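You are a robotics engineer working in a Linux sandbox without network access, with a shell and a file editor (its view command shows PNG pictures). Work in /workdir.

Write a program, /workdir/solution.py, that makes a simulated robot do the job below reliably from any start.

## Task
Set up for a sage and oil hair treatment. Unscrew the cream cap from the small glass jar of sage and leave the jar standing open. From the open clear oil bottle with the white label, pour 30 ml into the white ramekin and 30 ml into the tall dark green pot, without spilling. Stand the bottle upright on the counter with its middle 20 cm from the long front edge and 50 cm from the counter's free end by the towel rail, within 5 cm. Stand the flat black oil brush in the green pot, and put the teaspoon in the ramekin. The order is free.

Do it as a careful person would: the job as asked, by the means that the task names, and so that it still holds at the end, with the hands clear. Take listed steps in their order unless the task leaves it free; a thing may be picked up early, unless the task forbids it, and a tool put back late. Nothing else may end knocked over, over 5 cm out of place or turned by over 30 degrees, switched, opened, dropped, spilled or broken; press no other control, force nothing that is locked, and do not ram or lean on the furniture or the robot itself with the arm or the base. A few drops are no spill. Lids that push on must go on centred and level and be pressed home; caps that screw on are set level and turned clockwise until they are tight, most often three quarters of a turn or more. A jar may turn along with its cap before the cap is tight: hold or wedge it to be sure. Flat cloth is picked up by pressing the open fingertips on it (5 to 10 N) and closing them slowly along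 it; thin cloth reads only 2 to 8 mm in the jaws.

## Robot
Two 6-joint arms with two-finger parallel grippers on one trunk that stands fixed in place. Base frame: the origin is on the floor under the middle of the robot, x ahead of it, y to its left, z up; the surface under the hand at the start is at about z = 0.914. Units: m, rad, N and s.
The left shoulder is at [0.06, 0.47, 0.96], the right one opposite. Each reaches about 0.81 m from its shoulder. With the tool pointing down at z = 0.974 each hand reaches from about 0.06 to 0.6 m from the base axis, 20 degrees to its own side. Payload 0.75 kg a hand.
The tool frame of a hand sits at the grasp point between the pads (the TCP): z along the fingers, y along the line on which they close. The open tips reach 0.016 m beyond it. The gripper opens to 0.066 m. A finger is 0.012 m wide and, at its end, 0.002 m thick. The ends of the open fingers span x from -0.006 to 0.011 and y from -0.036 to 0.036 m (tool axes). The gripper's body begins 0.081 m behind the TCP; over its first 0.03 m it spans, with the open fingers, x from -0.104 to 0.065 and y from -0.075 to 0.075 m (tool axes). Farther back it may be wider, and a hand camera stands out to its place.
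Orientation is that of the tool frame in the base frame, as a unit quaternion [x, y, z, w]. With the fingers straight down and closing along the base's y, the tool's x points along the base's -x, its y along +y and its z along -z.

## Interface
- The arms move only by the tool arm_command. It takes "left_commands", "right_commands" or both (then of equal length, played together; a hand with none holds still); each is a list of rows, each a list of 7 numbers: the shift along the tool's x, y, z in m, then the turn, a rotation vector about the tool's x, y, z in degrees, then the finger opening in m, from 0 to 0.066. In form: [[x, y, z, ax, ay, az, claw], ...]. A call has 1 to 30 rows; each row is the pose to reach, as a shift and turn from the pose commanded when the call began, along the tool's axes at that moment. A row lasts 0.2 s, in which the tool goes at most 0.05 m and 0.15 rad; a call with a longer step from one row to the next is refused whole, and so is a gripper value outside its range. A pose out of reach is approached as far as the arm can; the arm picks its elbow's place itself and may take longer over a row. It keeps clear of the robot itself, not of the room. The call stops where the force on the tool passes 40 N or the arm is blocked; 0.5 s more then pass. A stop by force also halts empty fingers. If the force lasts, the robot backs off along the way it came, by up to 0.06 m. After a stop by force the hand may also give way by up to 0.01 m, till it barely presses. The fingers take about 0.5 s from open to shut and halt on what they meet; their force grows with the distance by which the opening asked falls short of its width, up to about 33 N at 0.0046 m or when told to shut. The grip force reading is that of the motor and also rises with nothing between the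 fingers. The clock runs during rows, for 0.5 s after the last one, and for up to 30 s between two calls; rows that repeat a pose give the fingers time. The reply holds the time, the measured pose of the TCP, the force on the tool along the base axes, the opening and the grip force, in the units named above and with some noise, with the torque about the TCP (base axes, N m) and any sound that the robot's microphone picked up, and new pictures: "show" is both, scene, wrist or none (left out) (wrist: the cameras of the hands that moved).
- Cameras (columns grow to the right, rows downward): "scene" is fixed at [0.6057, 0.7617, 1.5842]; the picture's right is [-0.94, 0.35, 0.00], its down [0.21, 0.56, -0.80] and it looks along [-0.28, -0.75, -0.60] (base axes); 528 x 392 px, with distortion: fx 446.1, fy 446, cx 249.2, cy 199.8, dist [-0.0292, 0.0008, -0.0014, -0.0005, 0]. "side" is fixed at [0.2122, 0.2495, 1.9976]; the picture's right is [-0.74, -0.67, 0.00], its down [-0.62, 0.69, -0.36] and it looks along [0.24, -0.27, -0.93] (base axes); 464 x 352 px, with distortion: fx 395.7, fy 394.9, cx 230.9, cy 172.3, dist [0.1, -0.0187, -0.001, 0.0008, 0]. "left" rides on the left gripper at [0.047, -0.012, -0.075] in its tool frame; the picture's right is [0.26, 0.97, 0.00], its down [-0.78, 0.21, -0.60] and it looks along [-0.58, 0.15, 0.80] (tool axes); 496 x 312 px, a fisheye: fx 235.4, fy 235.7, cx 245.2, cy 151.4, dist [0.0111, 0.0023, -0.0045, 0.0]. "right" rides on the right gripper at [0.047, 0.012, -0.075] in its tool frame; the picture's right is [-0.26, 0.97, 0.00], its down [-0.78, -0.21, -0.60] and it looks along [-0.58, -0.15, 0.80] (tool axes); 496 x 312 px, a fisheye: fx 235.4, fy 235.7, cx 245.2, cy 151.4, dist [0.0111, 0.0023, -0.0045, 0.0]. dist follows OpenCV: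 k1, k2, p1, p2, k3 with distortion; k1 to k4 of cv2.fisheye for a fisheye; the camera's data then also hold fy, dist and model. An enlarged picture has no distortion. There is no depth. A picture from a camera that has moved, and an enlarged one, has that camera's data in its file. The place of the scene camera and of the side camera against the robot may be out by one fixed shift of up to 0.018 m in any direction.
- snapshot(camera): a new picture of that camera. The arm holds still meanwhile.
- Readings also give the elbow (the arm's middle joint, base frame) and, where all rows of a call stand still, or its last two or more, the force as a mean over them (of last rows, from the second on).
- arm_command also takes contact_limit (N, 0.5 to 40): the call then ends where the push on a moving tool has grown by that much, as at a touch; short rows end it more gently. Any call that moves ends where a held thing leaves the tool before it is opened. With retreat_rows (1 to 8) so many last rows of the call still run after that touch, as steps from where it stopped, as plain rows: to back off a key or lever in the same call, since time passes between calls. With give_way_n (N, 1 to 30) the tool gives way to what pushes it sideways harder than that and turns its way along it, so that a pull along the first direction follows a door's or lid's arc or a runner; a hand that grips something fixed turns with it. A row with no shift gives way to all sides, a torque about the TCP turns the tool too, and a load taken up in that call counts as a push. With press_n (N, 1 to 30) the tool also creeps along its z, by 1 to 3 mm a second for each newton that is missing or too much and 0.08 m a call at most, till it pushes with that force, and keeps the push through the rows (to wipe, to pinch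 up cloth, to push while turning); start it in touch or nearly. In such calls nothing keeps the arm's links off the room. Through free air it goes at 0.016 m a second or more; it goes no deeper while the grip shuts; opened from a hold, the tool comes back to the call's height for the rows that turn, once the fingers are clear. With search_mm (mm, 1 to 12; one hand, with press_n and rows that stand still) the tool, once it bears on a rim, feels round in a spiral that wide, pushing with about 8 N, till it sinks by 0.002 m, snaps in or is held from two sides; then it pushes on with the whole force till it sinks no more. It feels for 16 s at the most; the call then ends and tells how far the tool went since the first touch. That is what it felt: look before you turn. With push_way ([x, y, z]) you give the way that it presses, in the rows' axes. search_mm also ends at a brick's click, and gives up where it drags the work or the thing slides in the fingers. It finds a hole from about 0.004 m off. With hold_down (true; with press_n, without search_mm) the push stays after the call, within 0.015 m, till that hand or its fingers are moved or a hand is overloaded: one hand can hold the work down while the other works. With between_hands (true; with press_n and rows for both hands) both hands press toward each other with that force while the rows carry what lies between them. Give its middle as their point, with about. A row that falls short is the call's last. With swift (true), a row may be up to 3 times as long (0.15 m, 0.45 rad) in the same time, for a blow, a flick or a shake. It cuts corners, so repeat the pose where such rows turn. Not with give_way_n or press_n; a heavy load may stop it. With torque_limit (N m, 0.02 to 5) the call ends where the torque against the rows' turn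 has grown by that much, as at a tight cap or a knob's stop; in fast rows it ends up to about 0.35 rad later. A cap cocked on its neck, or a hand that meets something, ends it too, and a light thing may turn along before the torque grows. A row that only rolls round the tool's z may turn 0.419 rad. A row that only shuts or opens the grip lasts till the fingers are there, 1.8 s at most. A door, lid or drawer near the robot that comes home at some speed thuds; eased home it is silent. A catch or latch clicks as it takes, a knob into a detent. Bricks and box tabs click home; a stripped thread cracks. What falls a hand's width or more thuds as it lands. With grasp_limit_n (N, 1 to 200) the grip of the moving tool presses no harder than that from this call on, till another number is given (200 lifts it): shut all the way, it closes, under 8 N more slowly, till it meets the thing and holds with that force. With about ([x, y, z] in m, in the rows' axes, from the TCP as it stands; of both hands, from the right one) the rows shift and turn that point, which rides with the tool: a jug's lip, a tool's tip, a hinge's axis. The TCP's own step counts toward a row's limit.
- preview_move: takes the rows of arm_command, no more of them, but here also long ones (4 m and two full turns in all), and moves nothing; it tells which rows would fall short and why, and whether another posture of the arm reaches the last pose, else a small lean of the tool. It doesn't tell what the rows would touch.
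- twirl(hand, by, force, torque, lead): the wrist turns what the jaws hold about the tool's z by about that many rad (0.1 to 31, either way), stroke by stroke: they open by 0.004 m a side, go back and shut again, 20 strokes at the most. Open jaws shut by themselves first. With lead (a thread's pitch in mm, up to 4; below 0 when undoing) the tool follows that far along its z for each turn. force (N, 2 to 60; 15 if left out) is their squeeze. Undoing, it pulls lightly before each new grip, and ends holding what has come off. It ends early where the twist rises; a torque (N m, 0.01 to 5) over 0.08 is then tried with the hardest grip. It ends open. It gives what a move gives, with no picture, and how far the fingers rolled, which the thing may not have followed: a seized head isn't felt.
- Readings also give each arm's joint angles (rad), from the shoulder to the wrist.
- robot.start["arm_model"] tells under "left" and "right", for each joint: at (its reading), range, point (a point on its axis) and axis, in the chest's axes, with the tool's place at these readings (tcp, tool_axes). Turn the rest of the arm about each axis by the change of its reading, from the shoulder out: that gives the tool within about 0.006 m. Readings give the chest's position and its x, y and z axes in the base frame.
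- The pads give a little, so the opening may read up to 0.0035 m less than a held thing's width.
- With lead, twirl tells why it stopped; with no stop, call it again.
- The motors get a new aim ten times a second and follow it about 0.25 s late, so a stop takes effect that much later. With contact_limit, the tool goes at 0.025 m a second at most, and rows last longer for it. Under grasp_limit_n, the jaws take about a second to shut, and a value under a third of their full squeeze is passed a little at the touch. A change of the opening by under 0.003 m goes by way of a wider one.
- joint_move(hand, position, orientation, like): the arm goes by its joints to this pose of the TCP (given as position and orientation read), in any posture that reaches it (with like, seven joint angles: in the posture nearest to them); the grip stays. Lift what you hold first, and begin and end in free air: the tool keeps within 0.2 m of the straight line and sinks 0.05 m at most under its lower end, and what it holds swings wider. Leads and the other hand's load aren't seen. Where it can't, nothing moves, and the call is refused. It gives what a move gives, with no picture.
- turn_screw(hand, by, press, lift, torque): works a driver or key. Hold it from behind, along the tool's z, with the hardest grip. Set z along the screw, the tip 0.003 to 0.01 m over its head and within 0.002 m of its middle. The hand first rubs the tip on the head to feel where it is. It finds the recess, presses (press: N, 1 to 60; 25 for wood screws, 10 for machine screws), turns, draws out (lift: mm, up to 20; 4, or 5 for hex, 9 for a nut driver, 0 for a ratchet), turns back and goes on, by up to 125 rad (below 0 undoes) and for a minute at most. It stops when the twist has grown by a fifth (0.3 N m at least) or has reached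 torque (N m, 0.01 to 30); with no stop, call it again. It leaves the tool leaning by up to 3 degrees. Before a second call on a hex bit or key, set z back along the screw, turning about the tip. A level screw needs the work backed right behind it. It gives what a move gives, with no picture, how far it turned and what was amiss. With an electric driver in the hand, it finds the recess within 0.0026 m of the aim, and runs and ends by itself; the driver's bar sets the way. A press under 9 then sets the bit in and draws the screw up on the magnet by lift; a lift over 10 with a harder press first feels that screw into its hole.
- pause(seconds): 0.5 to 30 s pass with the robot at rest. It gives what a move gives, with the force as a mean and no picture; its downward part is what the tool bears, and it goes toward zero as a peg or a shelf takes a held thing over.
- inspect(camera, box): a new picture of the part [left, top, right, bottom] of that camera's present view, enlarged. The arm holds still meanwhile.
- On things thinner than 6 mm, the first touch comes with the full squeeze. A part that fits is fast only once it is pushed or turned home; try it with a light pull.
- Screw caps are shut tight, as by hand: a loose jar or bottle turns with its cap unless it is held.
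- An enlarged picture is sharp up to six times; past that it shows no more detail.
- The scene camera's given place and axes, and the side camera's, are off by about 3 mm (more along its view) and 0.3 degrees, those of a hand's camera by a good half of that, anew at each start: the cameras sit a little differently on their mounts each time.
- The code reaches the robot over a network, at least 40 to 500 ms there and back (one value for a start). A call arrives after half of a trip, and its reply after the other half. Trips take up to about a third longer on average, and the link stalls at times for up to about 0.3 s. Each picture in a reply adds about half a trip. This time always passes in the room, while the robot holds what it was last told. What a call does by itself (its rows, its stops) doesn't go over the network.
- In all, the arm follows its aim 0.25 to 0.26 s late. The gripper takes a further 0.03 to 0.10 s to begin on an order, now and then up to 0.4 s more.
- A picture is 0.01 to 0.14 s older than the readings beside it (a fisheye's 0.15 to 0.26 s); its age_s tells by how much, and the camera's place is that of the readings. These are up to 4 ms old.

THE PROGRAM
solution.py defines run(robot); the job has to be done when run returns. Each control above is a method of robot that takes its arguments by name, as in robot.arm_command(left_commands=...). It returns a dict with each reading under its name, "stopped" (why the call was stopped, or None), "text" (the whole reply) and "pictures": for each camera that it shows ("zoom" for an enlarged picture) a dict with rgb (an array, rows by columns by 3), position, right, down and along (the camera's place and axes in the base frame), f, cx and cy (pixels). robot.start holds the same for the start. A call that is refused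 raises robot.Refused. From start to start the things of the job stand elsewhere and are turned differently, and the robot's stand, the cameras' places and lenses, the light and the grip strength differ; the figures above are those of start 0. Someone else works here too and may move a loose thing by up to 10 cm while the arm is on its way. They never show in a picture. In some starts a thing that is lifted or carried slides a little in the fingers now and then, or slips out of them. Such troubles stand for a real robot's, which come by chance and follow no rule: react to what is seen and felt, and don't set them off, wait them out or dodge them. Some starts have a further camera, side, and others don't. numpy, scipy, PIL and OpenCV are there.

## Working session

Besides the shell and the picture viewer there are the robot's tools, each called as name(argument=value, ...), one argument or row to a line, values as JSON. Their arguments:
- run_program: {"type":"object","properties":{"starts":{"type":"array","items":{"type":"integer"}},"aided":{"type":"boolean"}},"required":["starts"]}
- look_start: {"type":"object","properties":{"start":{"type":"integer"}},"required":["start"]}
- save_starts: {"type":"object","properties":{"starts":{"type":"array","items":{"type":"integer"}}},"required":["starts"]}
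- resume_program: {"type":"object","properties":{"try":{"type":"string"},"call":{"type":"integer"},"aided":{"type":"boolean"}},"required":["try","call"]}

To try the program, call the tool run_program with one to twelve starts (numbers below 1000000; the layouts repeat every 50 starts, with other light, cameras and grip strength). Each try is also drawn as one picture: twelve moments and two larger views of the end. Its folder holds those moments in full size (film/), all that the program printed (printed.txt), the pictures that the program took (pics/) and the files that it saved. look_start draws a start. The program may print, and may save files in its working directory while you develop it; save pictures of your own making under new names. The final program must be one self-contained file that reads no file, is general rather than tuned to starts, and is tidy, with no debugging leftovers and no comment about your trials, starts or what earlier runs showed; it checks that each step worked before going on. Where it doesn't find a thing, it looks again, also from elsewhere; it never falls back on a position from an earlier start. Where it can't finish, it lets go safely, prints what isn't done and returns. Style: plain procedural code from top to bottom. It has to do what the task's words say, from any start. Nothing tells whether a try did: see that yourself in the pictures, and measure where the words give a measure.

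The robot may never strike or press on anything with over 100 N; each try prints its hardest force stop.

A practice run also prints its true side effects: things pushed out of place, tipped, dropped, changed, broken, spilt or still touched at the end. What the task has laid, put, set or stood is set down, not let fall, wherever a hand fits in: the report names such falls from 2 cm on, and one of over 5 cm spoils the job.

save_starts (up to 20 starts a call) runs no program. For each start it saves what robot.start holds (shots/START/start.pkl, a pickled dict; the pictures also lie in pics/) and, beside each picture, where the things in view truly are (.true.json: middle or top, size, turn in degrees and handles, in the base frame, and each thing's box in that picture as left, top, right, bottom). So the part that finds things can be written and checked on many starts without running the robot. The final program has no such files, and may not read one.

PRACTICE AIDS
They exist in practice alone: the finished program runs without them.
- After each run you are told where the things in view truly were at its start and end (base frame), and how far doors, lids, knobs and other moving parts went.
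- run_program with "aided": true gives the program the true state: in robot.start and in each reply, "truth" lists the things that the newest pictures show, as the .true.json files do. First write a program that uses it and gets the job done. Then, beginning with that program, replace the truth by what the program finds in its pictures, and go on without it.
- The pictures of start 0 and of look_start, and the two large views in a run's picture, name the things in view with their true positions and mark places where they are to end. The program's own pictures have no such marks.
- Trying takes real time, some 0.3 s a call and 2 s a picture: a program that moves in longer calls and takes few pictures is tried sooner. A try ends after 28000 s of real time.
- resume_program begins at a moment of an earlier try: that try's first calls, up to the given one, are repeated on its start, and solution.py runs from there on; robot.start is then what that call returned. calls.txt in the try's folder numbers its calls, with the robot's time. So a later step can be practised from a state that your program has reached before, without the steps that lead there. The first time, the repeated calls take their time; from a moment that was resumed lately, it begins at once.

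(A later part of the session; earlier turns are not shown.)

```bash
cd /workdir && cat src/c_see.py
```

```text
# ---------------------------------------------------------------- cameras and the map of the counter

MAP_CORNER, MAP_SIZE, MAP_STEP = np.array([0.15, -0.8]), (720, 1360), 0.001


def camera_pose(picture):
    pose = shift(picture["position"])
    axes = np.stack([picture["right"], picture["down"], picture["along"]], 1)
    pose[:3, :3] = Rotation.from_matrix(axes).as_matrix()
    return pose


def project(picture, points):
    """Pixels of points in the picture, which holds its camera's true pose under "pose"."""
    local = (np.asarray(points) - picture["pose"][:3, 3]) @ picture["pose"][:3, :3]
    x, y, z = local[..., 0], local[..., 1], local[..., 2]
    k = picture.get("dist")
    if picture.get("model") == "fisheye":
        off_axis = np.hypot(x, y) + 1e-12
        angle = np.minimum(np.arctan2(off_axis, z), 1.6)
        scale = angle * np.polyval([k[3], k[2], k[1], k[0], 1], angle ** 2) / off_axis
        x, y = x * scale, y * scale
    else:
        x, y = x / np.maximum(z, 1e-3), y / np.maximum(z, 1e-3)
        if k is not None:
            r2 = np.minimum(x * x + y * y, 1.5)
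            gain = 1 + r2 * (k[0] + r2 * (k[1] + r2 * k[4]))
            x, y = (x * gain + 2 * k[2] * x * y + k[3] * (r2 + 2 * x * x),
                    y * gain + 2 * k[3] * x * y + k[2] * (r2 + 2 * y * y))
    return np.stack([picture["cx"] + picture["f"] * x, picture["cy"] + picture.get("fy", picture["f"]) * y], -1)


def sample(picture, image, points):
    """The image's values at a two-dimensional array of points, and which of the points are in the picture."""
    pixels = project(picture, points).astype(np.float32)
    height, width = image.shape[:2]
    seen = (pixels[..., 0] > 1) & (pixels[..., 0] < width - 2) & (pixels[..., 1] > 1) & (pixels[..., 1] < height - 2)
    return cv2.remap(image, pixels, None, cv2.INTER_LINEAR), seen


def pixel_size(picture, points):
    """The length on a level surface that one pixel covers at these points."""
    ray = points - picture["pose"][:3, 3]
    return (ray ** 2).sum(-1) / picture["f"] / np.maximum(-ray[..., 2], 1e-3)


def blur(image, sigma):
    return cv2.GaussianBlur(image, (0, 0), sigma)


def shrink(mask, size):
    return cv2.erode(mask.astype(np.uint8), np.ones((size, size))) > 0


def bare_wood(picture):
    return shrink((picture["colours"][..., SOLID] < 0.5) & (open_view(picture, None) > 0.5), 5)


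def grain(values, mask):
    """The fine pattern of the values inside the mask, with even contrast."""
    mask = mask.astype(np.float32)

    def mean(image, sigma):
        return blur(image * mask, sigma) / (blur(mask, sigma) + 1e-4)

    detail = (mean(values, 1.2) - mean(values, 4.8)) * mask
    return detail / np.sqrt(mean(detail ** 2, 9.6) + 0.03 ** 2)


def map_grid(cell):
    x, y = [MAP_CORNER[i] + MAP_STEP * (np.arange(MAP_SIZE[i] // cell) * cell + (cell - 1) / 2) for i in (0, 1)]
    return np.stack([*np.meshgrid(x, y, indexing="ij"), np.full((len(x), len(y)), COUNTER)], -1)


def build_map(pictures):
    """A view of the counter from straight above; its wood grain is what the hand cameras find their place by."""
    grid = map_grid(1)
    total, weight = np.zeros(MAP_SIZE, np.float32), np.zeros(MAP_SIZE, np.float32)
    for picture in pictures:
        image, seen = sample(picture, np.dstack([np.log(picture["rgb"][..., 1] + np.float32(10)), bare_wood(picture)]), grid)
        values, seen = image[..., 0], seen & (image[..., 1] > 0.9)
        shared = seen & (weight > 0)
        if shared.sum() > 2000:
            values = values + np.median(total[shared] / weight[shared] - values[shared])
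        inside = np.minimum(cv2.distanceTransform(seen.astype(np.uint8), cv2.DIST_L2, 3) / 20, 1)
        trust = (inside * (MAP_STEP / pixel_size(picture, grid)) ** 4).astype(np.float32)
        total += values * trust
        weight += trust
    wood = (weight > 0) & (grid[..., 0] > S.edge + 0.008) & (grid[..., 1] < S.end - 0.005)
    S.map = {}
    for cell in (4, 2, 1):
        values, mask = [cv2.resize(image, None, fx=1 / cell, fy=1 / cell, interpolation=cv2.INTER_AREA)
                        for image in (total / (weight + 1e-12), wood.astype(np.float32))]
        S.map[cell] = (grain(values, mask > 0.9), mask > 0.9, map_grid(cell))


def register(picture, search=False):
    """Moves the picture's pose until its wood grain lies on the map's. Gives the match and its area in square cm."""
    source = np.dstack([np.log(picture["rgb"][..., 1] + np.float32(10)), bare_wood(picture)])
    height = picture["pose"][2, 3] - COUNTER
    sources = {cell: blur(source, max(0.3, 0.3 * cell * MAP_STEP * picture["f"] / height)) for cell in S.map}

    def view(pose, cell, window):
        posed, grid = dict(picture, pose=pose), S.map[cell][2][window]
        image, seen = sample(posed, sources[cell], grid)
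        mask = seen & (image[..., 1] > 0.9) & (pixel_size(posed, grid) < 0.0025 + 0.0012 * cell)
        return grain(np.ascontiguousarray(image[..., 0]), mask), mask, grid

    pose = picture["pose"]
    rows, columns = np.nonzero(view(pose, 4, np.s_[:, :])[1])
    if len(rows) < 200:
        return 0.0, 0.0
    top, left = max(rows.min() - 5, 0), max(columns.min() - 5, 0)
    bottom, right = min(rows.max() + 6, MAP_SIZE[0] // 4), min(columns.max() + 6, MAP_SIZE[1] // 4)
    windows = {cell: np.s_[top * 4 // cell:bottom * 4 // cell, left * 4 // cell:right * 4 // cell] for cell in S.map}
    reach = 14 if search else 5
    around = np.pad(S.map[4][0], reach)[top:bottom + 2 * reach, left:right + 2 * reach]
    trials = []
    for turn in zip(*combos(*[rad([-7, -3.5, 0, 3.5, 7] if search else [0])] * 3)):
        trial = shift(pose[:3, 3]) @ twist(np.r_[0, 0, 0, turn]) @ shift(-pose[:3, 3]) @ pose
        pattern = view(trial, 4, windows[4])[0]
        score = cv2.matchTemplate(around, pattern, cv2.TM_CCORR) / (norm(pattern) + 1e-6)
        best = np.array(np.unravel_index(score.argmax(), score.shape))
        trials.append((score.max(), shift(*(best - reach) * 4 * MAP_STEP, 0) @ trial))
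    pose = max(trials, key=lambda trial: trial[0])[1]
    for cell, rounds in ((4, 15), (2, 6), (1, 3)):
        wanted, known = S.map[cell][0][windows[cell]], S.map[cell][1][windows[cell]]
        for _ in range(rounds):
            pattern, mask, grid = view(pose, cell, windows[cell])
            mask = shrink(mask & known, 3)
            if mask.sum() < 100:
                return 0.0, 0.0
            slope = np.stack(np.gradient((pattern + wanted) / 2, cell * MAP_STEP), -1)[mask]
            ray = grid[mask] - pose[:3, 3]
            slope = np.c_[slope, -(slope * ray[:, :2]).sum(1) / ray[:, 2]]
            jacobian = np.c_[slope, np.cross(ray, slope)]
            residual = pattern[mask] - wanted[mask]
            weighted = jacobian.T / (1 + (residual / 0.6) ** 2)
            step = np.linalg.solve(weighted @ jacobian + np.diag([100] * 3 + [10] * 3), weighted @ residual)
            pose = shift(pose[:3, 3]) @ twist(step) @ shift(-pose[:3, 3]) @ pose
            if np.abs(step).max() < 1e-4 * cell:
                break
    picture["pose"] = pose
    return float(np.corrcoef(pattern[mask], wanted[mask])[0, 1]), mask.sum() / 100


def fixed_picture(camera, points=None):
    """A new picture of a fixed camera, enlarged round the points if any are given. None if they are out of view."""
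    if points is None:
        picture = call("snapshot", camera=camera)["pictures"][camera]
    else:
        box = box_round(S.fixed[camera], points)
        if box is None:
            return None
        picture = call("inspect", camera=camera, box=box)["pictures"]["zoom"]
    return prepare(dict(picture, camera=camera, pose=S.fixed[camera]["pose"]))


def box_round(picture, points):
    pixels = project(picture, points).reshape(-1, 2)
    size = np.array(picture["rgb"].shape[1::-1])
    low, high = np.maximum(pixels.min(0) - 2, 0), np.minimum(pixels.max(0) + 2, size)
    return [int(v) for v in (*low, *high)] if (high - low > 12).all() else None


# ---------------------------------------------------------------- calibration of the arms

def sighting_miss(error, hand, q, pose):
    """How far (in about one standard deviation) the arm model with these errors is from a pose seen by the camera."""
    model = links(SHOULDER[hand] + error[6:], q + error[:6])[2]
    turn = Rotation.from_matrix(np.swapaxes(model[..., :3, :3], -1, -2) @ pose[..., :3, :3]).as_rotvec()
    return np.concatenate([(pose[..., :3, 3] - model[..., :3, 3]) / 0.0015, turn / rad(0.4)], -1)


ERROR_SPREAD = np.r_[rad([1.5, 1.0, 1.0, 4.0, 3.0, 3.0]), 0.004, 0.004, 0.004]


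def calibrate(hand):
    """Fits the arm's joint offsets to all its sightings; the newest counts most."""
    q, poses, trust = [np.array(column) for column in zip(*S.sightings[hand])]
    trust = trust * np.r_[np.ones(len(q) - 1), 3.0]
    spread = ERROR_SPREAD * np.r_[np.ones(6), np.full(3, 1 if S.map_placed else 4)]

    def misses(error):
        return np.r_[(sighting_miss(error, hand, q, poses) * trust[:, None]).ravel(), error / spread]

    S.error[hand] = least_squares(misses, S.error[hand], x_scale=spread, loss="soft_l1", f_scale=2).x


def hand_picture(hand):
    """A new picture of a hand's camera. Where it shows enough wood, it also improves the arm's calibration."""
    picture = dict(call("snapshot", camera=hand)["pictures"][hand], camera=hand)
    picture["mount"] = mount = inv(read_pose(hand)) @ camera_pose(picture)
    picture["pose"] = expected = tool_pose(hand) @ mount
    prepare(picture)
    rough = len(S.sightings[hand]) < 4
    for search in (False, True)[not S.sightings[hand]:1 + rough] if expected[2, 2] < -0.2 else ():
        match, area = register(picture, search)
        jump = untwist(inv(expected) @ picture["pose"])
        plausible = rough or (norm(jump[:3]) < 0.015 and norm(jump[3:]) < rad(3))
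        if match > 0.7 and area > 60 and plausible:
            S.sightings[hand].append((joints(hand), picture["pose"] @ inv(mount), min(1.0, np.sqrt(area / 400))))
            calibrate(hand)
            if not rough:
                picture["pose"] = tool_pose(hand) @ mount
            return picture
        picture["pose"] = expected
    return picture


def place_map(pictures):
    """Shifts, turns and scales the map, with the cameras and sightings that go with it, into the robot's frame."""
    middle = np.array([0.5, 0.0, COUNTER])

    def moved(x, pose):
        out = spin(2, x[2]) @ shift(-middle) @ pose
        out[..., :3, 3] = out[..., :3, 3] * (1 + x[3]) + middle + [x[0], x[1], 0]
        return out

    data = {hand: [np.array(column) for column in zip(*S.sightings[hand])] for hand in HANDS}
    spread = np.r_[0.012, 0.012, rad(0.4), 0.012, ERROR_SPREAD, ERROR_SPREAD]

    def misses(x):
        parts = [sighting_miss(error, hand, data[hand][0], moved(x, data[hand][1])) * data[hand][2][:, None]
                 for hand, error in zip(HANDS, x[4:].reshape(2, -1))]
        return np.r_[np.concatenate(parts).ravel(), x / spread]

    x = least_squares(misses, np.zeros(len(spread)), x_scale=spread, loss="soft_l1", f_scale=2).x
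    for hand, error in zip(HANDS, x[4:].reshape(2, -1)):
        S.error[hand] = error
        S.sightings[hand] = [(q, moved(x, pose), trust) for q, pose, trust in S.sightings[hand]]
    for picture in pictures:
        picture["pose"] = moved(x, picture["pose"])
    S.map_placed = True
```

```bash
cd /workdir && cat src/d_find.py
```

```text
# ---------------------------------------------------------------- the things and how they look

PALE, GREEN, DARK, SOLID = range(4)
LABEL_FOOT, BAND_FOOT, LABEL_TOP, BOTTLE_TOP = 0.019, 0.0798, 0.0847, 0.14
JAR_TOP, CAP_HEIGHT = 0.099, 0.016

# Round things, as cylinders: radius, foot, top, colour of the foot, of the wall and of the top (None: no clear edge).
ROUND = {
    "ramekin": [(0.045, 0.038, 0.046, None, PALE, PALE), (0.0425, 0.002, 0.036, SOLID, SOLID, None)],
    "pot": [(0.033, 0.0, 0.1, DARK, DARK, GREEN)],
    "jar": [(0.023, JAR_TOP - CAP_HEIGHT, JAR_TOP, None, SOLID, PALE), (0.0187, 0.004, 0.07, None, SOLID, None)],
    "open jar": [(0.0187, 0.004, 0.071, None, SOLID, SOLID)],
    "cap": [(0.023, 0.0, CAP_HEIGHT, None, SOLID, PALE)],
    "bottle": [(0.0235, LABEL_FOOT, 0.082, None, SOLID, SOLID)],
}
HEIGHT = {"ramekin": 0.046, "pot": 0.1, "jar": JAR_TOP, "open jar": 0.094, "cap": CAP_HEIGHT, "bottle": BOTTLE_TOP}

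CLEAR = {"ramekin": 0.55, "pot": 0.4, "jar": 0.5, "open jar": 0.5, "cap": 0.5, "bottle": 0.5, "brush": 0.5, "spoon": 0.45}
WIDTH = {"bottle": 0.046, "jar": 0.044, "open jar": 0.038, "cap": 0.044, "brush": 0.009, "spoon": 0.005}

# Flat things, as stations along their length: x, half width, height, colour up to the next station.
FLAT = {
    "brush": np.array([(-0.1, 0, 0.005, DARK), (-0.1, 0.0055, 0.005, DARK), (0.045, 0.0055, 0.005, DARK),
                       (0.045, 0.0178, 0.005, DARK), (0.075, 0.0178, 0.005, SOLID), (0.1, 0.0175, 0.005, SOLID),
                       (0.1, 0, 0.005, SOLID)]),
    "spoon": np.array([(x, width, z, SOLID) for x, width, z in (
        (-0.07, 0, 0.002), (-0.066, 0.0047, 0.002), (-0.045, 0.0043, 0.005), (0.015, 0.002, 0.013),
        (0.023, 0.004, 0.011), (0.031, 0.0115, 0.01), (0.044, 0.0145, 0.009), (0.057, 0.012, 0.009),
        (0.066, 0.007, 0.009), (0.07, 0, 0.009))]),
}

# How they rest in their vessels: the x that lies on the rim, possible slopes in degrees, how far the end may slide.
RESTING = {"brush": (-0.003, (64, 68, 72, 76, 80), 0.085), "spoon": (-0.012, (14, 20, 26, 32), 0.03)}


def body_balls(name):
    """Balls (x, y, z, radius in the thing's frame) that cover it."""
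    if name in FLAT:
        x, width, z, _ = FLAT[name].T
        along = np.linspace(x[0] + 0.008, x[-1] - 0.008, 12)
        return np.c_[along, 0 * along, np.interp(along, x, z), np.interp(along, x, width) + 0.003]
    radius, height = ROUND[name][0][0], HEIGHT[name]
    ball = min(radius, 0.7 * height)
    balls = [(0, 0, z, ball) for z in np.linspace(0.6 * ball, height - 0.6 * ball, int(1.5 * height / ball))]
    if name == "bottle":
        return np.array(balls[:-2] + [(0, 0, 0.1, radius), (0, 0, height - 0.008, 0.013)])
    rim = [(*spin(2, a)[:2, 0] * (radius - 0.008), z, 0.01) for a in np.arange(12) * np.pi / 6 for z in (0.008, height - 0.008)]
    return np.array(balls + rim * (ball < radius))


def placed_balls(name, pose):
    balls = body_balls(name)
    return np.c_[apply(pose, balls[:, :3]), balls[:, 3]]


def posts(name):
    """Upright cylinders (x, y, radius, height over the counter) that cover the thing where it is."""
    pose = S.place[name]
    if name in ROUND:
        return [(*pose[:2, 3], ROUND[name][0][0], HEIGHT[name])]
    return [(x, y, radius, z - COUNTER + min(radius, 0.006)) for x, y, z, radius in placed_balls(name, pose)]


def outline(name, eye):
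    """Points on the thing's outline as seen from the eye, their outward normals and the colour inside them."""
    lines = []
    if name in FLAT:
        for side in (1, -1):
            corners = FLAT[name][:, :3] * [1, side, 1]
            for a, b, colour in zip(corners, corners[1:], FLAT[name][:, 3]):
                lines.append((np.linspace(a, b, int(norm(b - a) / 0.005) + 2), np.cross(UP * side, b - a), colour))
    for radius, foot, top, foot_colour, wall_colour, top_colour in ROUND.get(name, ()):
        facing = np.arctan2(eye[1], eye[0])
        half = np.arccos(min(radius / (norm(eye[:2]) + 1e-9), 1))
        for z, colour, way in ((foot, foot_colour, -1), (top, top_colour, 1)):
            first, last = (half, 2 * np.pi - half) if way * (eye[2] - z) > 0 else (-half, half)
            if colour is not None and last > first:
                radial = spin(2, facing + np.linspace(first, last, int((last - first) * radius / 0.004) + 2))[:, :3, 0]
                lines.append((radius * radial + z * UP, radial[1:] + way * UP, colour))
        slant = norm(eye[:2]) / norm(eye - top * UP)
        for radial in spin(2, facing + np.array([-half, half]))[:, :3, 0] if half else ():
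            heights = np.linspace(foot, top, int((top - foot) * slant / 0.004) + 2)
            lines.append((radius * radial + np.outer(heights, UP), radial, wall_colour))
    return edge_points(lines, eye)


def edge_points(lines, eye):
    points, normals, colours = [], [], []
    for line, outward, colour in lines:
        points.append((line[1:] + line[:-1]) / 2)
        normal = np.cross(np.diff(line, axis=0), points[-1] - eye)
        normals.append(normal * np.sign((normal * outward).sum(1))[:, None] / norm(normal, axis=1)[:, None])
        colours += [int(colour)] * len(normal)
    return np.vstack(points), np.vstack(normals), np.array(colours)


def ramp(values, low, high):
    return np.clip((values - low) / (high - low), 0, 1)


def colour_layers(picture):
    """How pale, green, dark and unlike wood each pixel is, and its colour with the wood's grain and glare taken out."""
    rgb = blur(picture["rgb"].astype(np.float32), 0.6) + 1
    red, green, blue = np.moveaxis(rgb, -1, 0)
    sure = (red > 90) & (blue < 0.3 * red) & (green < 0.8 * red)
    picture["even"] = rgb = rgb / (np.median(red[sure]) if sure.mean() > 0.03 else 180)
    red, green, blue = np.moveaxis(rgb, -1, 0)
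    span = int(min(0.055 * picture["f"] / max(picture["pose"][2, 3] - COUNTER, 0.1), 150))
    glare = cv2.morphologyEx(blur(blue, span / 12), cv2.MORPH_OPEN, np.ones((span, span)))
    glare = np.clip(1.2 * glare - 0.12, 0, 0.45) * ramp(red, 0.85, 1.0)
    wood = ramp((blue - glare) / red, 0.27, 0.13) * ramp(green / red, 0.92, 0.82)
    solid, bright = 1 - wood * ramp(red, 0.15, 0.3), np.maximum(red, green)
    plain = solid[..., None] * rgb + (1 - solid[..., None]) * np.float32([0.9, 0.5, 0.0])
    return np.dstack([solid * ramp(bright, 0.55, 0.8) * ramp(green / red, 0.78, 0.88), ramp(red / green, 0.95, 0.75),
                      solid * ramp(bright - glare, 0.9, 0.7), solid]), plain


def paint_balls(mask, picture, balls):
    ray = balls[:, :3] - picture["pose"][:3, 3]
    depth = norm(ray, axis=1) if picture.get("model") == "fisheye" else ray @ picture["pose"][:3, 2]
    ahead = (ray @ picture["pose"][:3, 2] > 0.2 * norm(ray, axis=1)) & (depth > balls[:, 3])
    for pixel, size in zip(project(picture, balls[ahead, :3]), (balls[:, 3] / depth)[ahead]):
        cv2.circle(mask, tuple(int(v) for v in pixel), int(picture["f"] * np.tan(np.arcsin(size))) + 1, 0, -1)


def prepare(picture):
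    """Adds the picture's colour layers, and a mask of what the robot and its load do not hide."""
    picture["colours"], picture["plain"] = colour_layers(picture)
    mask = np.ones(picture["rgb"].shape[:2], np.float32)
    for hand in HANDS:
        gap, tool = S.reply[hand + "_finger_gap"], tool_pose(hand)
        if picture["camera"] != hand:
            centres, radii = arm_balls(hand, joints(hand), gap)
            upper = apply(true_links(hand, joints(hand))[0], UPPER_ARM_BALLS[:, :3])
            paint_balls(mask, picture, np.r_[np.c_[centres, radii + 0.004], np.c_[upper, UPPER_ARM_BALLS[:, 3]]])
            continue
        for side in (-1, 1):
            corners = [(x, side * (gap / 2 + y), z) for xs, ys, z in FINGER for x in xs for y in ys]
            pixels = project(dict(picture, pose=picture["mount"]), np.linspace(corners, corners[::-1], 5).reshape(-1, 3))
            cv2.fillConvexPoly(mask, cv2.convexHull(pixels.astype(np.int32)), 0)
        mask[shrink(picture["rgb"].max(-1) < 8, 3)] = 0
    picture["free"] = mask
    picture["held"] = {name: tool_pose(hand) @ pose for hand, (name, pose) in S.held.items()}
    return picture


FINGER = [((-0.008, 0.008), (-0.001, 0.004), 0.018), ((-0.033, 0.02), (-0.001, 0.03), -0.045),
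          ((-0.04, 0.0), (0.0, 0.045), -0.05)]


def open_view(picture, name, where=None):
    """The mask of what neither the robot nor the other things hide; those behind `where` do not count."""
    mask, eye = picture["free"].copy(), picture["pose"][:3, 3]
    for other, pose in {**S.place, **picture["held"]}.items():
        if other != name:
            balls = placed_balls(other, pose)
            if where is not None:
                balls = balls[norm(balls[:, :3] - eye, axis=1) < norm(where - eye)]
            paint_balls(mask, picture, balls)
    return mask


def candidates(name, pictures, near=None):
    """The likeliest poses of the thing on the counter, by its colours and its shape."""
    cell = 3 * MAP_STEP
    grid = map_grid(3)
    masks = [open_view(picture, name) for picture in pictures]

    def layer(colour, height):
        total, weight = 0, 1e-3
        for picture, mask in zip(pictures, masks):
            points = grid + height * UP
            size = pixel_size(picture, points)
            smooth = blur(picture["colours"][..., colour], max(0.3, 0.3 * cell / np.percentile(size, 10)))
            image, seen = sample(picture, np.dstack([smooth, mask]), points)
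            trust = seen * image[..., 1] / (1 + (size / 0.004) ** 2)
            total, weight = total + trust * image[..., 0], weight + trust
        return (total / weight).astype(np.float32)

    def contrast(image, inside, around):
        return cv2.filter2D(image, -1, (inside / inside.sum() - around / around.sum()).astype(np.float32))

    x, y = np.meshgrid(*[np.arange(-38, 39) * cell] * 2, indexing="ij")
    scores, yaws = [], [0.0]
    if name in FLAT:
        yaws = np.arange(72) * np.pi / 36
        image, stations = layer(SOLID, 0.006), FLAT[name]
        for yaw in yaws:
            along, across = x * np.cos(yaw) + y * np.sin(yaw), np.abs(y * np.cos(yaw) - x * np.sin(yaw))
            beyond = np.maximum(across - np.interp(along, *stations[1:-1, :2].T), np.abs(along) - stations[-1, 0])
            scores.append(contrast(image, ramp(beyond, cell / 2, -cell / 2), (beyond > cell) & (beyond < 0.012)))
    else:
        radius, foot, top, _, wall_colour, top_colour = ROUND[name][0]
        beyond = np.hypot(x, y) - radius
        inside, around = (beyond < 0) & (beyond > -0.022), (beyond > cell) & (beyond < 0.014)
        scores.append(0.7 * contrast(layer(top_colour, top), inside, around)
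                      + 0.3 * contrast(layer(SOLID, HEIGHT[name] / 3), inside, around))
    scores = np.array(scores)
    allowed = ((grid[..., 0] > S.edge) & (grid[..., 0] < S.edge + (0.29 if near is None else 0.36)) & (grid[..., 1] < S.end)
               & (grid[..., 1] > S.end - 1.0))
    if near is not None:
        allowed &= norm(grid[..., :2] - near[:2, 3], axis=-1) < 0.14
    best, found = np.where(allowed, scores.max(0), -1), []
    while len(found) < 3 and best.max() > 0.15:
        i, j = np.unravel_index(best.argmax(), best.shape)
        found.append((shift(grid[i, j]) @ spin(2, yaws[scores[:, i, j].argmax()]), best[i, j]))
        best[(norm(grid - grid[i, j], axis=-1) < 0.025) | (best < 0.6 * found[0][1])] = -1
    return found


def fit(name, views, spread, frame=np.eye(4), edges=outline, stay=0.0):
    """Shifts and turns the thing, by about `spread` along the frame's axes, until its outline lies on edges.

    Each view is a picture and the thing's expected pose in it. Gives the change of the pose in the thing's own
    frame, the share of the outline that shows as an edge and the share of it that is in view. The pose only
    changes if that puts a share of more than `stay` on edges.
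    """
    prepared = []
    for picture, pose in views:
        eye = apply(inv(pose), [picture["pose"][:3, 3]])[0]
        points, normals, colours = edges(name, eye)
        mask = open_view(picture, name, pose[:3, 3])
        pixel = norm(points - eye, axis=1) / picture["f"]
        local = dict(picture, pose=inv(pose) @ picture["pose"])
        free, seen = sample(local, mask, points[None])
        keep = (seen & (free > 0.9))[0]
        if keep.sum() > 5:
            prepared.append((local, points[keep], normals[keep], colours[keep], pixel[keep], keep.mean()))
    if not prepared:
        return np.eye(4), 0.0, 0.0
    weights = np.array([share / (np.median(pixel) + 0.0007) for *_, pixel, share in prepared])

    def support(changes, reach):
        shares = []
        for local, points, normals, colours, pixel, _ in prepared:
            step = normals * np.maximum(1.3 * pixel, reach)[:, None]
            inner, outer = [project(local, apply(changes, points + way * step)).astype(np.float32) for way in (-1, 1)]
            jump = cv2.remap(local["plain"], inner, None, 1) - cv2.remap(local["plain"], outer, None, 1)
            right = np.take_along_axis(cv2.remap(local["colours"], inner, None, 1), colours[None, :, None], -1)[..., 0]
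            shares.append((np.tanh(norm(jump, axis=-1) / 0.3) * (0.2 + 0.8 * right)).mean(1))
        return weights @ shares / weights.sum()

    random = np.random.default_rng(0)
    mean, scatter = np.zeros(6), np.eye(6)
    for count, reach in ((1500, 0.003), (500, 0.002), (300, 0.0014), (300, 0.001), (300, 0.0007), (300, 0.0005), (300, 0.0004)):
        trials = random.multivariate_normal(mean, scatter, count)
        x = trials * spread
        changes = frame @ shift(x[:, :3]) @ spin(2, x[:, 5]) @ spin(1, x[:, 4]) @ spin(0, x[:, 3]) @ inv(frame)
        scores = support(changes, reach)
        best = np.argsort(0.004 * (trials ** 2 * (spread > 0)).sum(1) - scores)[:20]
        mean, scatter = trials[best].mean(0), 1.5 * np.cov(trials[best].T) + 0.05 * scatter
    unchanged, in_view = support(np.eye(4)[None], reach)[0], max(share for *_, share in prepared)
    if unchanged + stay > scores[best[0]]:
        return np.eye(4), unchanged, in_view
    return changes[best[0]], scores[best[0]], in_view


def refit(name, pictures, pose):
    """The pose of a thing on the counter that is close to this one, how well it fits and how much of it shows."""
    spread = np.array([0.004, 0.004, 0, 0, 0, rad(3) * (name in FLAT)])
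    change, quality, share = fit(name, [(picture, pose) for picture in pictures], spread)
    return pose @ change, quality, share


def find(name, pictures, near=None, least=0.0):
    """The thing's pose on the counter, or None if the pictures do not show it clearly and better than `least`."""
    best, found = 0, None
    for pose, score in candidates(name, pictures, near):
        pose, quality, share = refit(name, pictures, pose)
        if quality > max(CLEAR[name], least) and share > 0.3 and quality + score / 2 > best:
            best, found = quality + score / 2, pose
    return found


def leaning_in(name, vessel, pictures):
    """The pose in which the pictures best show the thing's handle leaning out over the vessel's rim, and how clearly."""
    on_rim, slopes, slide = RESTING[name]
    yaw, skew, slope = combos(rad(np.arange(0, 360, 4)), rad(np.arange(-24, 25, 6)), rad(slopes))
    rim = shift(S.place[vessel][:3, 3]) @ spin(2, yaw) @ shift(0.006 - ROUND[vessel][0][0], 0, HEIGHT[vessel] + 0.002)
    x = np.linspace(FLAT[name][0, 0] + 0.008, on_rim, 14)
    handle = np.c_[x, 0 * x, np.interp(x, *FLAT[name][:, [0, 2]].T)]
    poses = rim @ spin(2, skew) @ spin(1, slope) @ shift(-handle[-1])
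    points, scores = apply(poses, handle[:-2]), []
    for picture in pictures:
        across = np.cross(poses[:, None, :3, 0], points - picture["pose"][:3, 3])
        across *= 0.011 / norm(across, axis=-1, keepdims=True)
        left, middle, right = [sample(picture, picture["plain"], points + way * across)[0] for way in (-1, 0, 1)]
        colour = sample(picture, picture["colours"][..., int(FLAT[name][0, 3])] * picture["free"], points)[0]
        ridge = np.minimum(norm(middle - left, axis=-1), norm(middle - right, axis=-1))
        scores.append((np.tanh(ridge / 0.3) * colour).mean(1))
    as_put = norm(points[:, 0] - apply(S.place[name], handle)[0], axis=1) < slide
    score = sum(scores) / max(len(scores), 1) * np.where(as_put, 1, 0.85)
    return poses[score.argmax()], score.max()


def find_counter(pictures):
    """Where the wood ends toward the robot and toward the left."""
    grid = map_grid(2)
    wood = np.full(grid.shape[:2], np.nan)
    for picture in pictures:
        image, seen = sample(picture, np.dstack([picture["colours"][..., SOLID], picture["free"]]), grid)
        seen &= (image[..., 1] > 0.9) & (pixel_size(picture, grid) < 0.008)
        wood = np.fmin(wood, np.where(seen, 1 - 2 * image[..., 0], np.nan))
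    wood = np.where(wood > 0, wood, np.nan_to_num(wood) / (1 + len(pictures))) * (grid[..., 1] > -0.4)
    counter = np.cumsum(np.cumsum(wood[::-1], 0)[::-1], 1)
    i, j = np.unravel_index(counter.argmax(), counter.shape)
    S.edge, S.end = grid[i, j, :2]


def sharpen_counter(pictures):
    """Sets the counter's front edge and free end to the first step toward the wood's red, coming from outside."""
    inward, along = np.meshgrid(np.arange(-65, 31) * 0.001, np.arange(0.02, 0.8, 0.004))
    moves = []
    for side, (x, y) in enumerate(((inward, along), (0.4 * along, inward))):
        points = np.stack([S.edge + x, S.end - y, np.full(x.shape, COUNTER)], -1)
        steps = [np.zeros((1, x.shape[1] - 6))]
        for picture in pictures:
            if (picture["pose"][0, 3] > S.edge, picture["pose"][1, 3] < S.end)[side]:
                image, seen = sample(picture, np.dstack([picture["even"] + 0.05, picture["free"]]), points)
                seen &= (image[..., 3] > 0.9) & (pixel_size(picture, points) < 0.0055)
                red = np.log(np.where(seen, image[..., 0], np.nan) / (image[..., 1] + 1e-6))
                steps.append(red[:, 6:] - red[:, :-6])
        step = np.nanpercentile(np.concatenate(steps), 40, axis=0)
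        first = (step > 0.25 * step.max()).argmax()
        moves.append(inward[0, 3 + first + step[first:first + 8].argmax()] * (step.max() > 0.05))
    S.edge, S.end = S.edge + moves[0], S.end - moves[1]
```

```bash
cd /workdir && cat src/e_oil.py src/f_look.py
```

```text
# ---------------------------------------------------------------- the bottle seen from close by

WINDOW_MIDDLE, WINDOW_HALF = rad(90), rad(65)
BOTTLE_RADIUS, OIL_RADIUS = 0.0242, 0.0228
LOGO_HEIGHT, LOGO_INSIDE, LOGO_OUTSIDE = 0.0679, 0.0068, 0.0093
BOTTLE_FLOOR, LIP_RADIUS = 0.005, 0.009
BOTTLE_INSIDE = np.array([(0.098, OIL_RADIUS), (0.106, 0.0213), (0.114, 0.0173), (0.122, 0.0093), (BOTTLE_TOP, LIP_RADIUS)])
ML_PER_METRE = 1e6 * np.pi * OIL_RADIUS ** 2


def on_wall(angles, heights, radius=BOTTLE_RADIUS):
    return np.stack(np.broadcast_arrays(radius * np.cos(angles), radius * np.sin(angles), heights), -1)


def label_edges(name, eye):
    """The edges of the label, its brown band and its ring (SOLID) and the bottle's fainter sides (PALE), from the eye."""
    def covered(angle):
        return abs(wrap(angle - WINDOW_MIDDLE)) > WINDOW_HALF + 0.05

    facing, half = np.arctan2(eye[1], eye[0]), np.arccos(BOTTLE_RADIUS / norm(eye[:2]))
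    heights = np.linspace(LABEL_FOOT, LABEL_TOP, 31)
    lines = [(on_wall(angle, heights), spin(2, angle)[:3, 1], SOLID)
             for angle in WINDOW_MIDDLE + np.array([-1, 1]) * WINDOW_HALF if abs(wrap(angle - facing)) < half - 0.1]
    for angle in (facing - half, facing + half):
        lines += [(on_wall(angle, part), spin(2, angle)[:3, 0], SOLID if clear and covered(angle) else PALE)
                  for part, clear in ((heights[:5], True), (heights[4:-7], False), (heights[-8:], True))]
    for angle in facing + np.arange(0.1 - half, half - 0.15, 0.05):
        if covered(angle + 0.025):
            lines += [(on_wall(angle + np.array([0, 0.05]), z), UP, SOLID) for z in (LABEL_FOOT, BAND_FOOT, LABEL_TOP)]
    around = np.arange(16)[:, None] * np.pi / 8 + [-0.1, 0.1]
    for radius in (LOGO_INSIDE, LOGO_OUTSIDE):
        angles = WINDOW_MIDDLE + np.pi + radius * np.cos(around) / BOTTLE_RADIUS
        arcs = on_wall(angles, LOGO_HEIGHT + radius * np.sin(around))
        lines += [(arc, np.ones(3), SOLID) for arc in arcs[np.abs(wrap(angles[:, 0] - facing)) < half - 0.3]]
    return edge_points(lines, eye)


def toward_camera(picture, pose):
    """The eye in the bottle's frame, and a frame in the bottle's middle whose x points to it."""
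    eye = apply(inv(pose), [picture["pose"][:3, 3]])[0]
    return eye, shift(0, 0, 0.05) @ spin(2, np.arctan2(eye[1], eye[0]))


def find_shoulder(picture, pose):
    """The pose near this one at which the bottle's shoulder and neck show, darker than what is behind, and how clearly."""
    eye, frame = toward_camera(picture, pose)
    z = np.arange(0.087, BOTTLE_TOP, 0.002)
    radius = np.interp(z, *BOTTLE_INSIDE.T) + 0.001
    slope = np.gradient(radius, z)
    half = np.arccos(np.clip((radius - slope * (z - eye[2])) / norm(eye[:2]), -1, 1))
    sides = [on_wall(np.arctan2(eye[1], eye[0]) + side * half, z, radius) for side in (-1, 1)]
    points, normals, _ = edge_points([(side, side[1:] * [1, 1, 0], PALE) for side in sides], eye)
    moves = np.stack(combos(np.arange(-6, 7) * 0.004, np.arange(-24, 25) * 0.0015, np.arange(-2, 3) * 0.002), -1)
    poses = pose @ frame @ shift(moves) @ inv(frame)
    blue = np.log(picture["even"][..., 2] + 0.05)
    inner, outer = [sample(picture, blue, apply(poses, points + way * 0.0018 * normals))[0] for way in (-1, 1)]
    score = np.clip((outer - inner) / 0.12, -0.2, 1).mean(1) - 2 * np.abs(moves) @ [1, 0.3, 5]
    return poses[score.argmax()], score.max()


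def fit_bottle(picture, pose, spread):
    """The bottle's pose in a picture from its side, and how well its edges fit.

    The spread is for shifts toward the camera, across and up, then for turns about these three ways.
    """
    bare = dict(picture, plain=2 * picture["even"], colours=np.ones_like(picture["colours"]),
                free=np.ones_like(picture["free"]))
    for scale in (1, 0.4):
        frame = toward_camera(picture, pose)[1]
        change, quality, _ = fit("bottle", [(bare, pose)], scale * np.array(spread), frame, label_edges)
        pose = pose @ change
    return pose, quality


def fit_label(picture, pose, expected):
    """Sets the label's edges exactly on the picture's. Gives the pose, the share that fits and how far they were off."""
    spread = np.array([0.003, 0.001, 0.006, rad(0.3), rad(1.5), rad(4)])
    frame, image, first_miss = toward_camera(picture, pose)[1], np.log(picture["even"] + 0.05), None
    for reach in (0.002, 0.0014, 0.001, 0.0008, 0.0008):
        points, normals, kinds = label_edges("bottle", toward_camera(picture, pose)[0])
        points, normals = points[kinds == SOLID], normals[kinds == SOLID]
        offsets = np.linspace(-1, 1, 33) * (reach + 0.0003)
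        across, seen = sample(picture, image, apply(pose, points[:, None] + offsets[:, None] * normals[:, None]))
        slope = norm(np.gradient(across, offsets, axis=1), axis=-1) * np.exp(-(offsets / reach) ** 2) + 1e-3
        found, trust = slope ** 4 @ offsets / (slope ** 4).sum(1), np.tanh(slope.max(1) / 200) * seen.all(1)
        normals = normals @ frame[:3, :3]
        jacobian = np.c_[normals, np.cross(apply(inv(frame), points), normals)]
        drift, step = untwist(inv(expected @ frame) @ pose @ frame), np.zeros(6)
        for _ in range(4):
            weighted = jacobian.T * trust / (1 + (5 * (found - jacobian @ step) / reach) ** 2) / 0.0005 ** 2
            step = np.linalg.solve(weighted @ jacobian + np.diag(spread ** -2), weighted @ found - drift / spread ** 2)
        pose = pose @ frame @ twist(step) @ inv(frame)
        first_miss = first_miss or np.percentile(np.abs(jacobian @ step), 80)
    return pose, (trust * (np.abs(found - jacobian @ step) < 0.0003)).mean(), first_miss


def label_ink(angles, heights):
    """What ink on the label (1) and its absence (-0.3) speak for; 0 where the label leaves a gap."""
    across = np.abs(wrap(angles - WINDOW_MIDDLE - np.pi))
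    ring = np.hypot(across * BOTTLE_RADIUS, heights - LOGO_HEIGHT)
    ink = ((heights > BAND_FOOT) & (heights < LABEL_TOP)) | ((ring > LOGO_INSIDE) & (ring < LOGO_OUTSIDE))
    text = sum((across < rad(half)) & (np.abs(heights - z) < 0.0037) for half, z in ((24, 0.0523), (47, 0.04)))
    return np.where(ink, 1.0, np.where(text, 0.5, -0.3)) * (across < np.pi - WINDOW_HALF) * (heights < LABEL_TOP)


def turn_to_label(picture, pose):
    """The bottle's pose, turned about its axis so that the label's print lies where the picture shows it."""
    eye = toward_camera(picture, pose)[0]
    angles = np.arctan2(eye[1], eye[0]) + rad(np.arange(-64, 65, 2.0))
    heights = np.arange(0.028, 0.0975, 0.001)[:, None]
    green = sample(picture, np.log(picture["even"][..., 1] + 0.03), apply(pose, on_wall(angles, heights)))[0]
    dark = ramp(cv2.dilate(green, np.ones((9, 1)), anchor=(0, 8)) - green, 0.15, 0.65)
    turns = rad(np.arange(0, 360, 2.0))
    ink = label_ink(angles - turns[:, None, None], heights[5:-5])
    score = np.max([(ink * (dark[k:k + ink.shape[1]] - 0.45 * (ink > 0))).sum((1, 2)) for k in range(11)], 0)
    return pose @ spin(2, np.angle(np.exp(1j * turns[score > score.max() - 1]).mean()))


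def window_angle(grip):
    """How far the gap in the label is from facing the hand's camera, for poses of the bottle in the tool frame."""
    return np.abs(wrap(np.arctan2(-grip[..., 2, 1], -grip[..., 2, 0]) - WINDOW_MIDDLE))


def oil_level(picture, pose, low, high):
    """How high, from low to high, the oil stands in the nearly upright bottle. None if it does not show."""
    eye = toward_camera(picture, pose)[0]
    angles = np.arctan2(eye[1], eye[0]) + rad(np.arange(-55, 56, 1.0))
    angles = angles[np.abs(wrap(angles - WINDOW_MIDDLE)) < WINDOW_HALF - rad(5)]
    if len(angles) < 8:
        return None
    levels = np.arange(low - 0.002, high + 0.002, 0.0002)
    points = apply(pose, on_wall(angles, 0.0, OIL_RADIUS))
    rise = (pose[2, 3] + levels[:, None] * pose[2, 2] - points[:, 2]) / pose[2, 2]
    wall = sample(picture, np.log(picture["even"] + 0.05), points + rise[..., None] * pose[:3, 2])[0]
    # The oil is more amber than what shows above it, except for the label's brown band, which is much darker.
    for sign in (wall[..., 0] - wall[..., 1], 0.1 * wall[..., 1]):
        sign = cv2.blur(sign, (3, 7))
        step = np.median(sign[:-10] - sign[10:], axis=1)
        if step.max() > 0.03:
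            return levels[5 + step.argmax()]
    return None


def read_oil(hand, picture, least, most):
    """Reads how many millilitres are left in the held bottle. What is gone counts for the vessel being filled."""
    pose = tool_pose(hand) @ S.held[hand][1]
    level = oil_level(picture, pose, *(BOTTLE_FLOOR + np.array([least, most]) / ML_PER_METRE))
    turned = not S.filling and (inv(pose) @ turn_to_label(picture, pose))[0, 0] < 0.7
    if level is None or turned or fit_label(picture, pose, pose)[1] < 0.65:
        raise GiveUp("the oil's level does not show")
    left = (level - BOTTLE_FLOOR) * ML_PER_METRE
    if S.filling:
        S.poured[S.filling] += S.oil - left
    S.oil, S.filling = left, None


def outflow(tilt, seconds):
    """The millilitres that run out in this time. The flow goes with the square of what stands above the lip."""
    z = np.arange(BOTTLE_FLOOR, BOTTLE_TOP, 0.0005)
    radius, tilt = np.interp(z, *BOTTLE_INSIDE.T), np.asarray(tilt)[..., None]
    fill = np.clip((((BOTTLE_TOP - z) * np.cos(tilt) + 0.0017) / np.sin(tilt) - LIP_RADIUS) / radius, -1, 1)
    kept = 1e6 * 0.0005 * (radius ** 2 * (np.arcsin(fill) + fill * np.sqrt(1 - fill ** 2) + np.pi / 2)).sum(-1)
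    excess = np.maximum(S.oil - kept, 0)
    return excess - excess / (1 + 0.0174 * (seconds + 1.25) * excess)


def tilt_for(amount):
    """The tilt, as the arm reads it, at which this many millilitres run out in the usual time."""
    tilts = rad(np.arange(60, 115, 0.1))
    return np.interp(amount, outflow(tilts, 2.0), tilts) - S.tilt_error


# ---------------------------------------------------------------- keeping track of the things

THINGS = ("pot", "ramekin", "jar", "bottle", "brush", "spoon")
OUTWARD = {"left": 1, "right": -1}

# Where a hand's camera overlooks the counter: x, y (outward), z, heading from straight out of the shoulder, pitch, roll.
LOOKOUTS = ((0.33, 0.22, 1.12, 0, 90, 0), (0.43, 0.22, 1.12, 0, 78, 90), (0.42, 0.12, 1.12, 0, 65, 0),
            (0.48, 0.08, 1.16, -30, 30, -90), (0.45, 0.16, 1.16, 30, 30, 90), (0.4, 0.16, 1.16, 0, 45, 150))


def heading(hand, point):
    return np.arctan2(point[..., 1] - SHOULDER[hand][1], point[..., 0] - SHOULDER[hand][0])


def overlook(hand):
    """Pictures of the counter from the hand's camera."""
    pictures, side = [], OUTWARD[hand]
    for x, y, z, yaw, pitch, roll in LOOKOUTS:
        point = np.array([x, side * y, z])
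        options = postures(hand, shift(point) @ aim(heading(hand, point) + side * rad(yaw), rad(pitch), -side * rad(roll)))
        if np.isfinite(strain(options).min()):
            travel(hand, options[strain(options).argmin()], tolerance=0.05)
            pictures.append(hand_picture(hand))
    park(hand)
    return pictures


def park(hand):
    if np.abs(joints(hand) - READY).max() > rad(8):
        travel(hand, READY, OPEN, tolerance=0.05)


def survey():
    """Maps the counter, calibrates both arms on the map and finds the things."""
    S.fixed = {camera: prepare(dict(picture, camera=camera, pose=camera_pose(picture)))
               for camera, picture in S.robot.start["pictures"].items() if camera not in HANDS}
    main = "side" if "side" in S.fixed else "scene"
    find_counter(list(S.fixed.values()))
    tiles = [fixed_picture(main, [(x + dx, y + dy, COUNTER) for dx in (-0.13, 0.13) for dy in (-0.17, 0.17)])
             for x in (0.37, 0.62) for y in (-0.42, -0.1, 0.22)]
    tiles = [tile for tile in tiles if tile] + [S.fixed[main]]
    build_map(tiles)
    for camera, picture in S.fixed.items():
        pose = picture["pose"]
        if camera != main and register(picture)[0] < 0.6:
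            picture["pose"] = pose
    views = [picture for hand in HANDS for picture in overlook(hand)]
    if min(len(S.sightings[hand]) for hand in HANDS) < 3:
        raise GiveUp("the hand cameras cannot find their place on the counter")
    place_map(tiles[:-1] + list(S.fixed.values()) + views)
    find_counter(list(S.fixed.values()) + views)
    sharpen_counter(list(S.fixed.values()) + views)
    pictures = [fixed_picture(camera) for camera in S.fixed] + [view for view in views if view["pose"][2, 2] < -0.6]
    for name in THINGS:
        pose = find(name, pictures)
        if pose is not None:
            S.place[name] = pose
    build_map(tiles)


def track(name, pictures):
    """Finds the thing at or near its last place. Tells whether it is found or merely hidden."""
    known = S.place[name]
    pose, quality, share = refit(name, pictures, known)
    hidden = share < 0.15
    if hidden or quality < CLEAR[name] + 0.15:
        elsewhere = find(name, pictures, known, 0.1 + (CLEAR[name] if hidden else quality))
        if elsewhere is None and (hidden or quality < CLEAR[name]):
            return hidden or quality > CLEAR[name] - 0.1
        pose = pose if elsewhere is None else elsewhere
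    if name in ROUND:
        pose[:3, :3] = known[:3, :3]
    S.label_known &= name != "bottle" or norm(pose[:3, 3] - known[:3, 3]) < 0.015
    S.place[name] = pose
    return True


def lose(name):
    S.lost[name] = S.place.pop(name)
    raise GiveUp(f"the {name} is no longer where it was")


def check_place(name, pictures=()):
    """Measures the thing's place anew, in close-ups and in these pictures."""
    if not track(name, close_ups(S.place[name]) + list(pictures)):
        lose(name)


def look_over():
    """Checks with the fixed cameras that the things which they can see have not been moved."""
    pictures = [fixed_picture(camera) for camera in S.fixed]
    for name in sorted(set(S.place) - S.stowed):
        known = S.place[name]
        pose, quality, share = refit(name, pictures, known)
        if share > 0.5 and (quality < CLEAR[name] + 0.1 or norm(pose[:3, 3] - known[:3, 3]) > 0.01):
            track(name, close_ups(S.place[name]))
            if norm(S.place[name][:3, 3] - known[:3, 3]) < (0.03 if name == "bottle" else 0.012):
                S.place[name] = known


def close_ups(pose):
    """Enlarged pictures of the fixed cameras round this place."""
    corners = apply(shift(pose[:3, 3]), np.array(combos([-0.12, 0.12], [-0.12, 0.12], [0, 0.1])).T)
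    return [picture for picture in (fixed_picture(camera, corners) for camera in S.fixed) if picture]


def look_down_on(pose):
    """A picture of this place from a free hand, in a list that is empty if no hand gets there."""
    turn, pitch, height = combos(rad([0, -30, 30]), rad([90, 75, 60, 45]), [0.25, 0.29])
    options = []
    for hand in set(HANDS) - set(S.held):
        poses = shift(*pose[:2, 3], COUNTER) @ aim(heading(hand, pose[:3, 3]) + turn, pitch) @ shift(0, 0, -height / np.sin(pitch))
        cost, q = rate(hand, poses[:, None], OPEN)
        cost += height / np.sin(pitch) / 0.05
        options.append((cost.min(), hand, q[cost.argmin(), 0]))
    cost, hand, q = min(options, default=(np.inf, None, None))
    if np.isinf(cost):
        return []
    travel(hand, q, OPEN, tolerance=0.05)
    picture = hand_picture(hand)
    park(hand)
    return [picture]


def search(name):
    """Looks for a thing whose place is not known, spot by spot, from the fixed cameras and from the hands."""
    near = S.lost.get(name)
    spots = [shift(S.edge + 0.14, S.end - y, COUNTER) for y in (0.55, 0.35, 0.15, 0.75)]
    if near is not None:
        spots = [shift(*near[:2, 3], COUNTER)] + sorted(spots, key=lambda spot: norm(spot[:2, 3] - near[:2, 3]))
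    pictures = [fixed_picture(camera) for camera in S.fixed]
    for spot in spots:
        for look in (close_ups, look_down_on):
            pictures += look(spot)
            pose = find(name, pictures, near if spot is spots[0] else None)
            if pose is not None:
                S.place[name] = pose
                S.label_known &= name != "bottle"
                return
    raise GiveUp(f"the {name} cannot be found")


def look_at(name, hand):
    """Measures the place of the thing in front of the hand anew."""
    picture = hand_picture(hand)
    if name == "bottle":
        if not see_bottle(picture):
            check_place(name)
            if not see_bottle(picture):
                lose(name)
        return
    pose, quality, share = refit(name, [picture], S.place[name])
    if quality > CLEAR[name] + 0.15 and share > 0.3:
        S.place[name] = pose
    else:
        check_place(name, [picture])


def see_bottle(picture):
    """Measures the standing bottle and its label in a picture from its side. Tells whether it is there."""
    pose, outline_shows = find_shoulder(picture, S.place["bottle"])
    for _ in range(2):
        pose, quality = fit_bottle(picture, turn_to_label(picture, pose), [0.004, 0.001, 0.002, 0, 0, rad(5)])
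    if quality < max(0.8, 1.5 - outline_shows):
        return False
    pose[2, 3] = COUNTER
    S.place["bottle"], S.label_known = pose, True
    return True


def look_in_hand(hand):
    """Measures how the held thing sits in the fingers."""
    check_grip(hand)
    picture = hand_picture(hand)
    name, grip = S.held[hand]
    tool = tool_pose(hand)
    expected = tool @ grip
    if name == "bottle":
        pose, quality, miss = fit_label(picture, expected, expected)
        if quality > 0.8 and miss < 0.0003:
            return picture
        rough = fit_bottle(picture, expected, [0.003, 0.001, 0.007, rad(0.3), rad(2.5), rad(4)])[0]
        pose, quality = max((pose, quality + 0.02), fit_label(picture, rough, expected)[:2], key=lambda pair: pair[1])
    elif name in FLAT:
        spread = np.array([0.004, 0.0015, 0.001, 0, rad(4), rad(0.7)])
        change, quality, _ = fit(name, [(picture, expected)], spread, inv(grip) @ shift(0, 0, 0.012), stay=0.1)
        pose = expected @ change
    else:
        return picture
    if quality > 0.65:
        S.held[hand] = (name, inv(tool) @ pose)
    return picture
```

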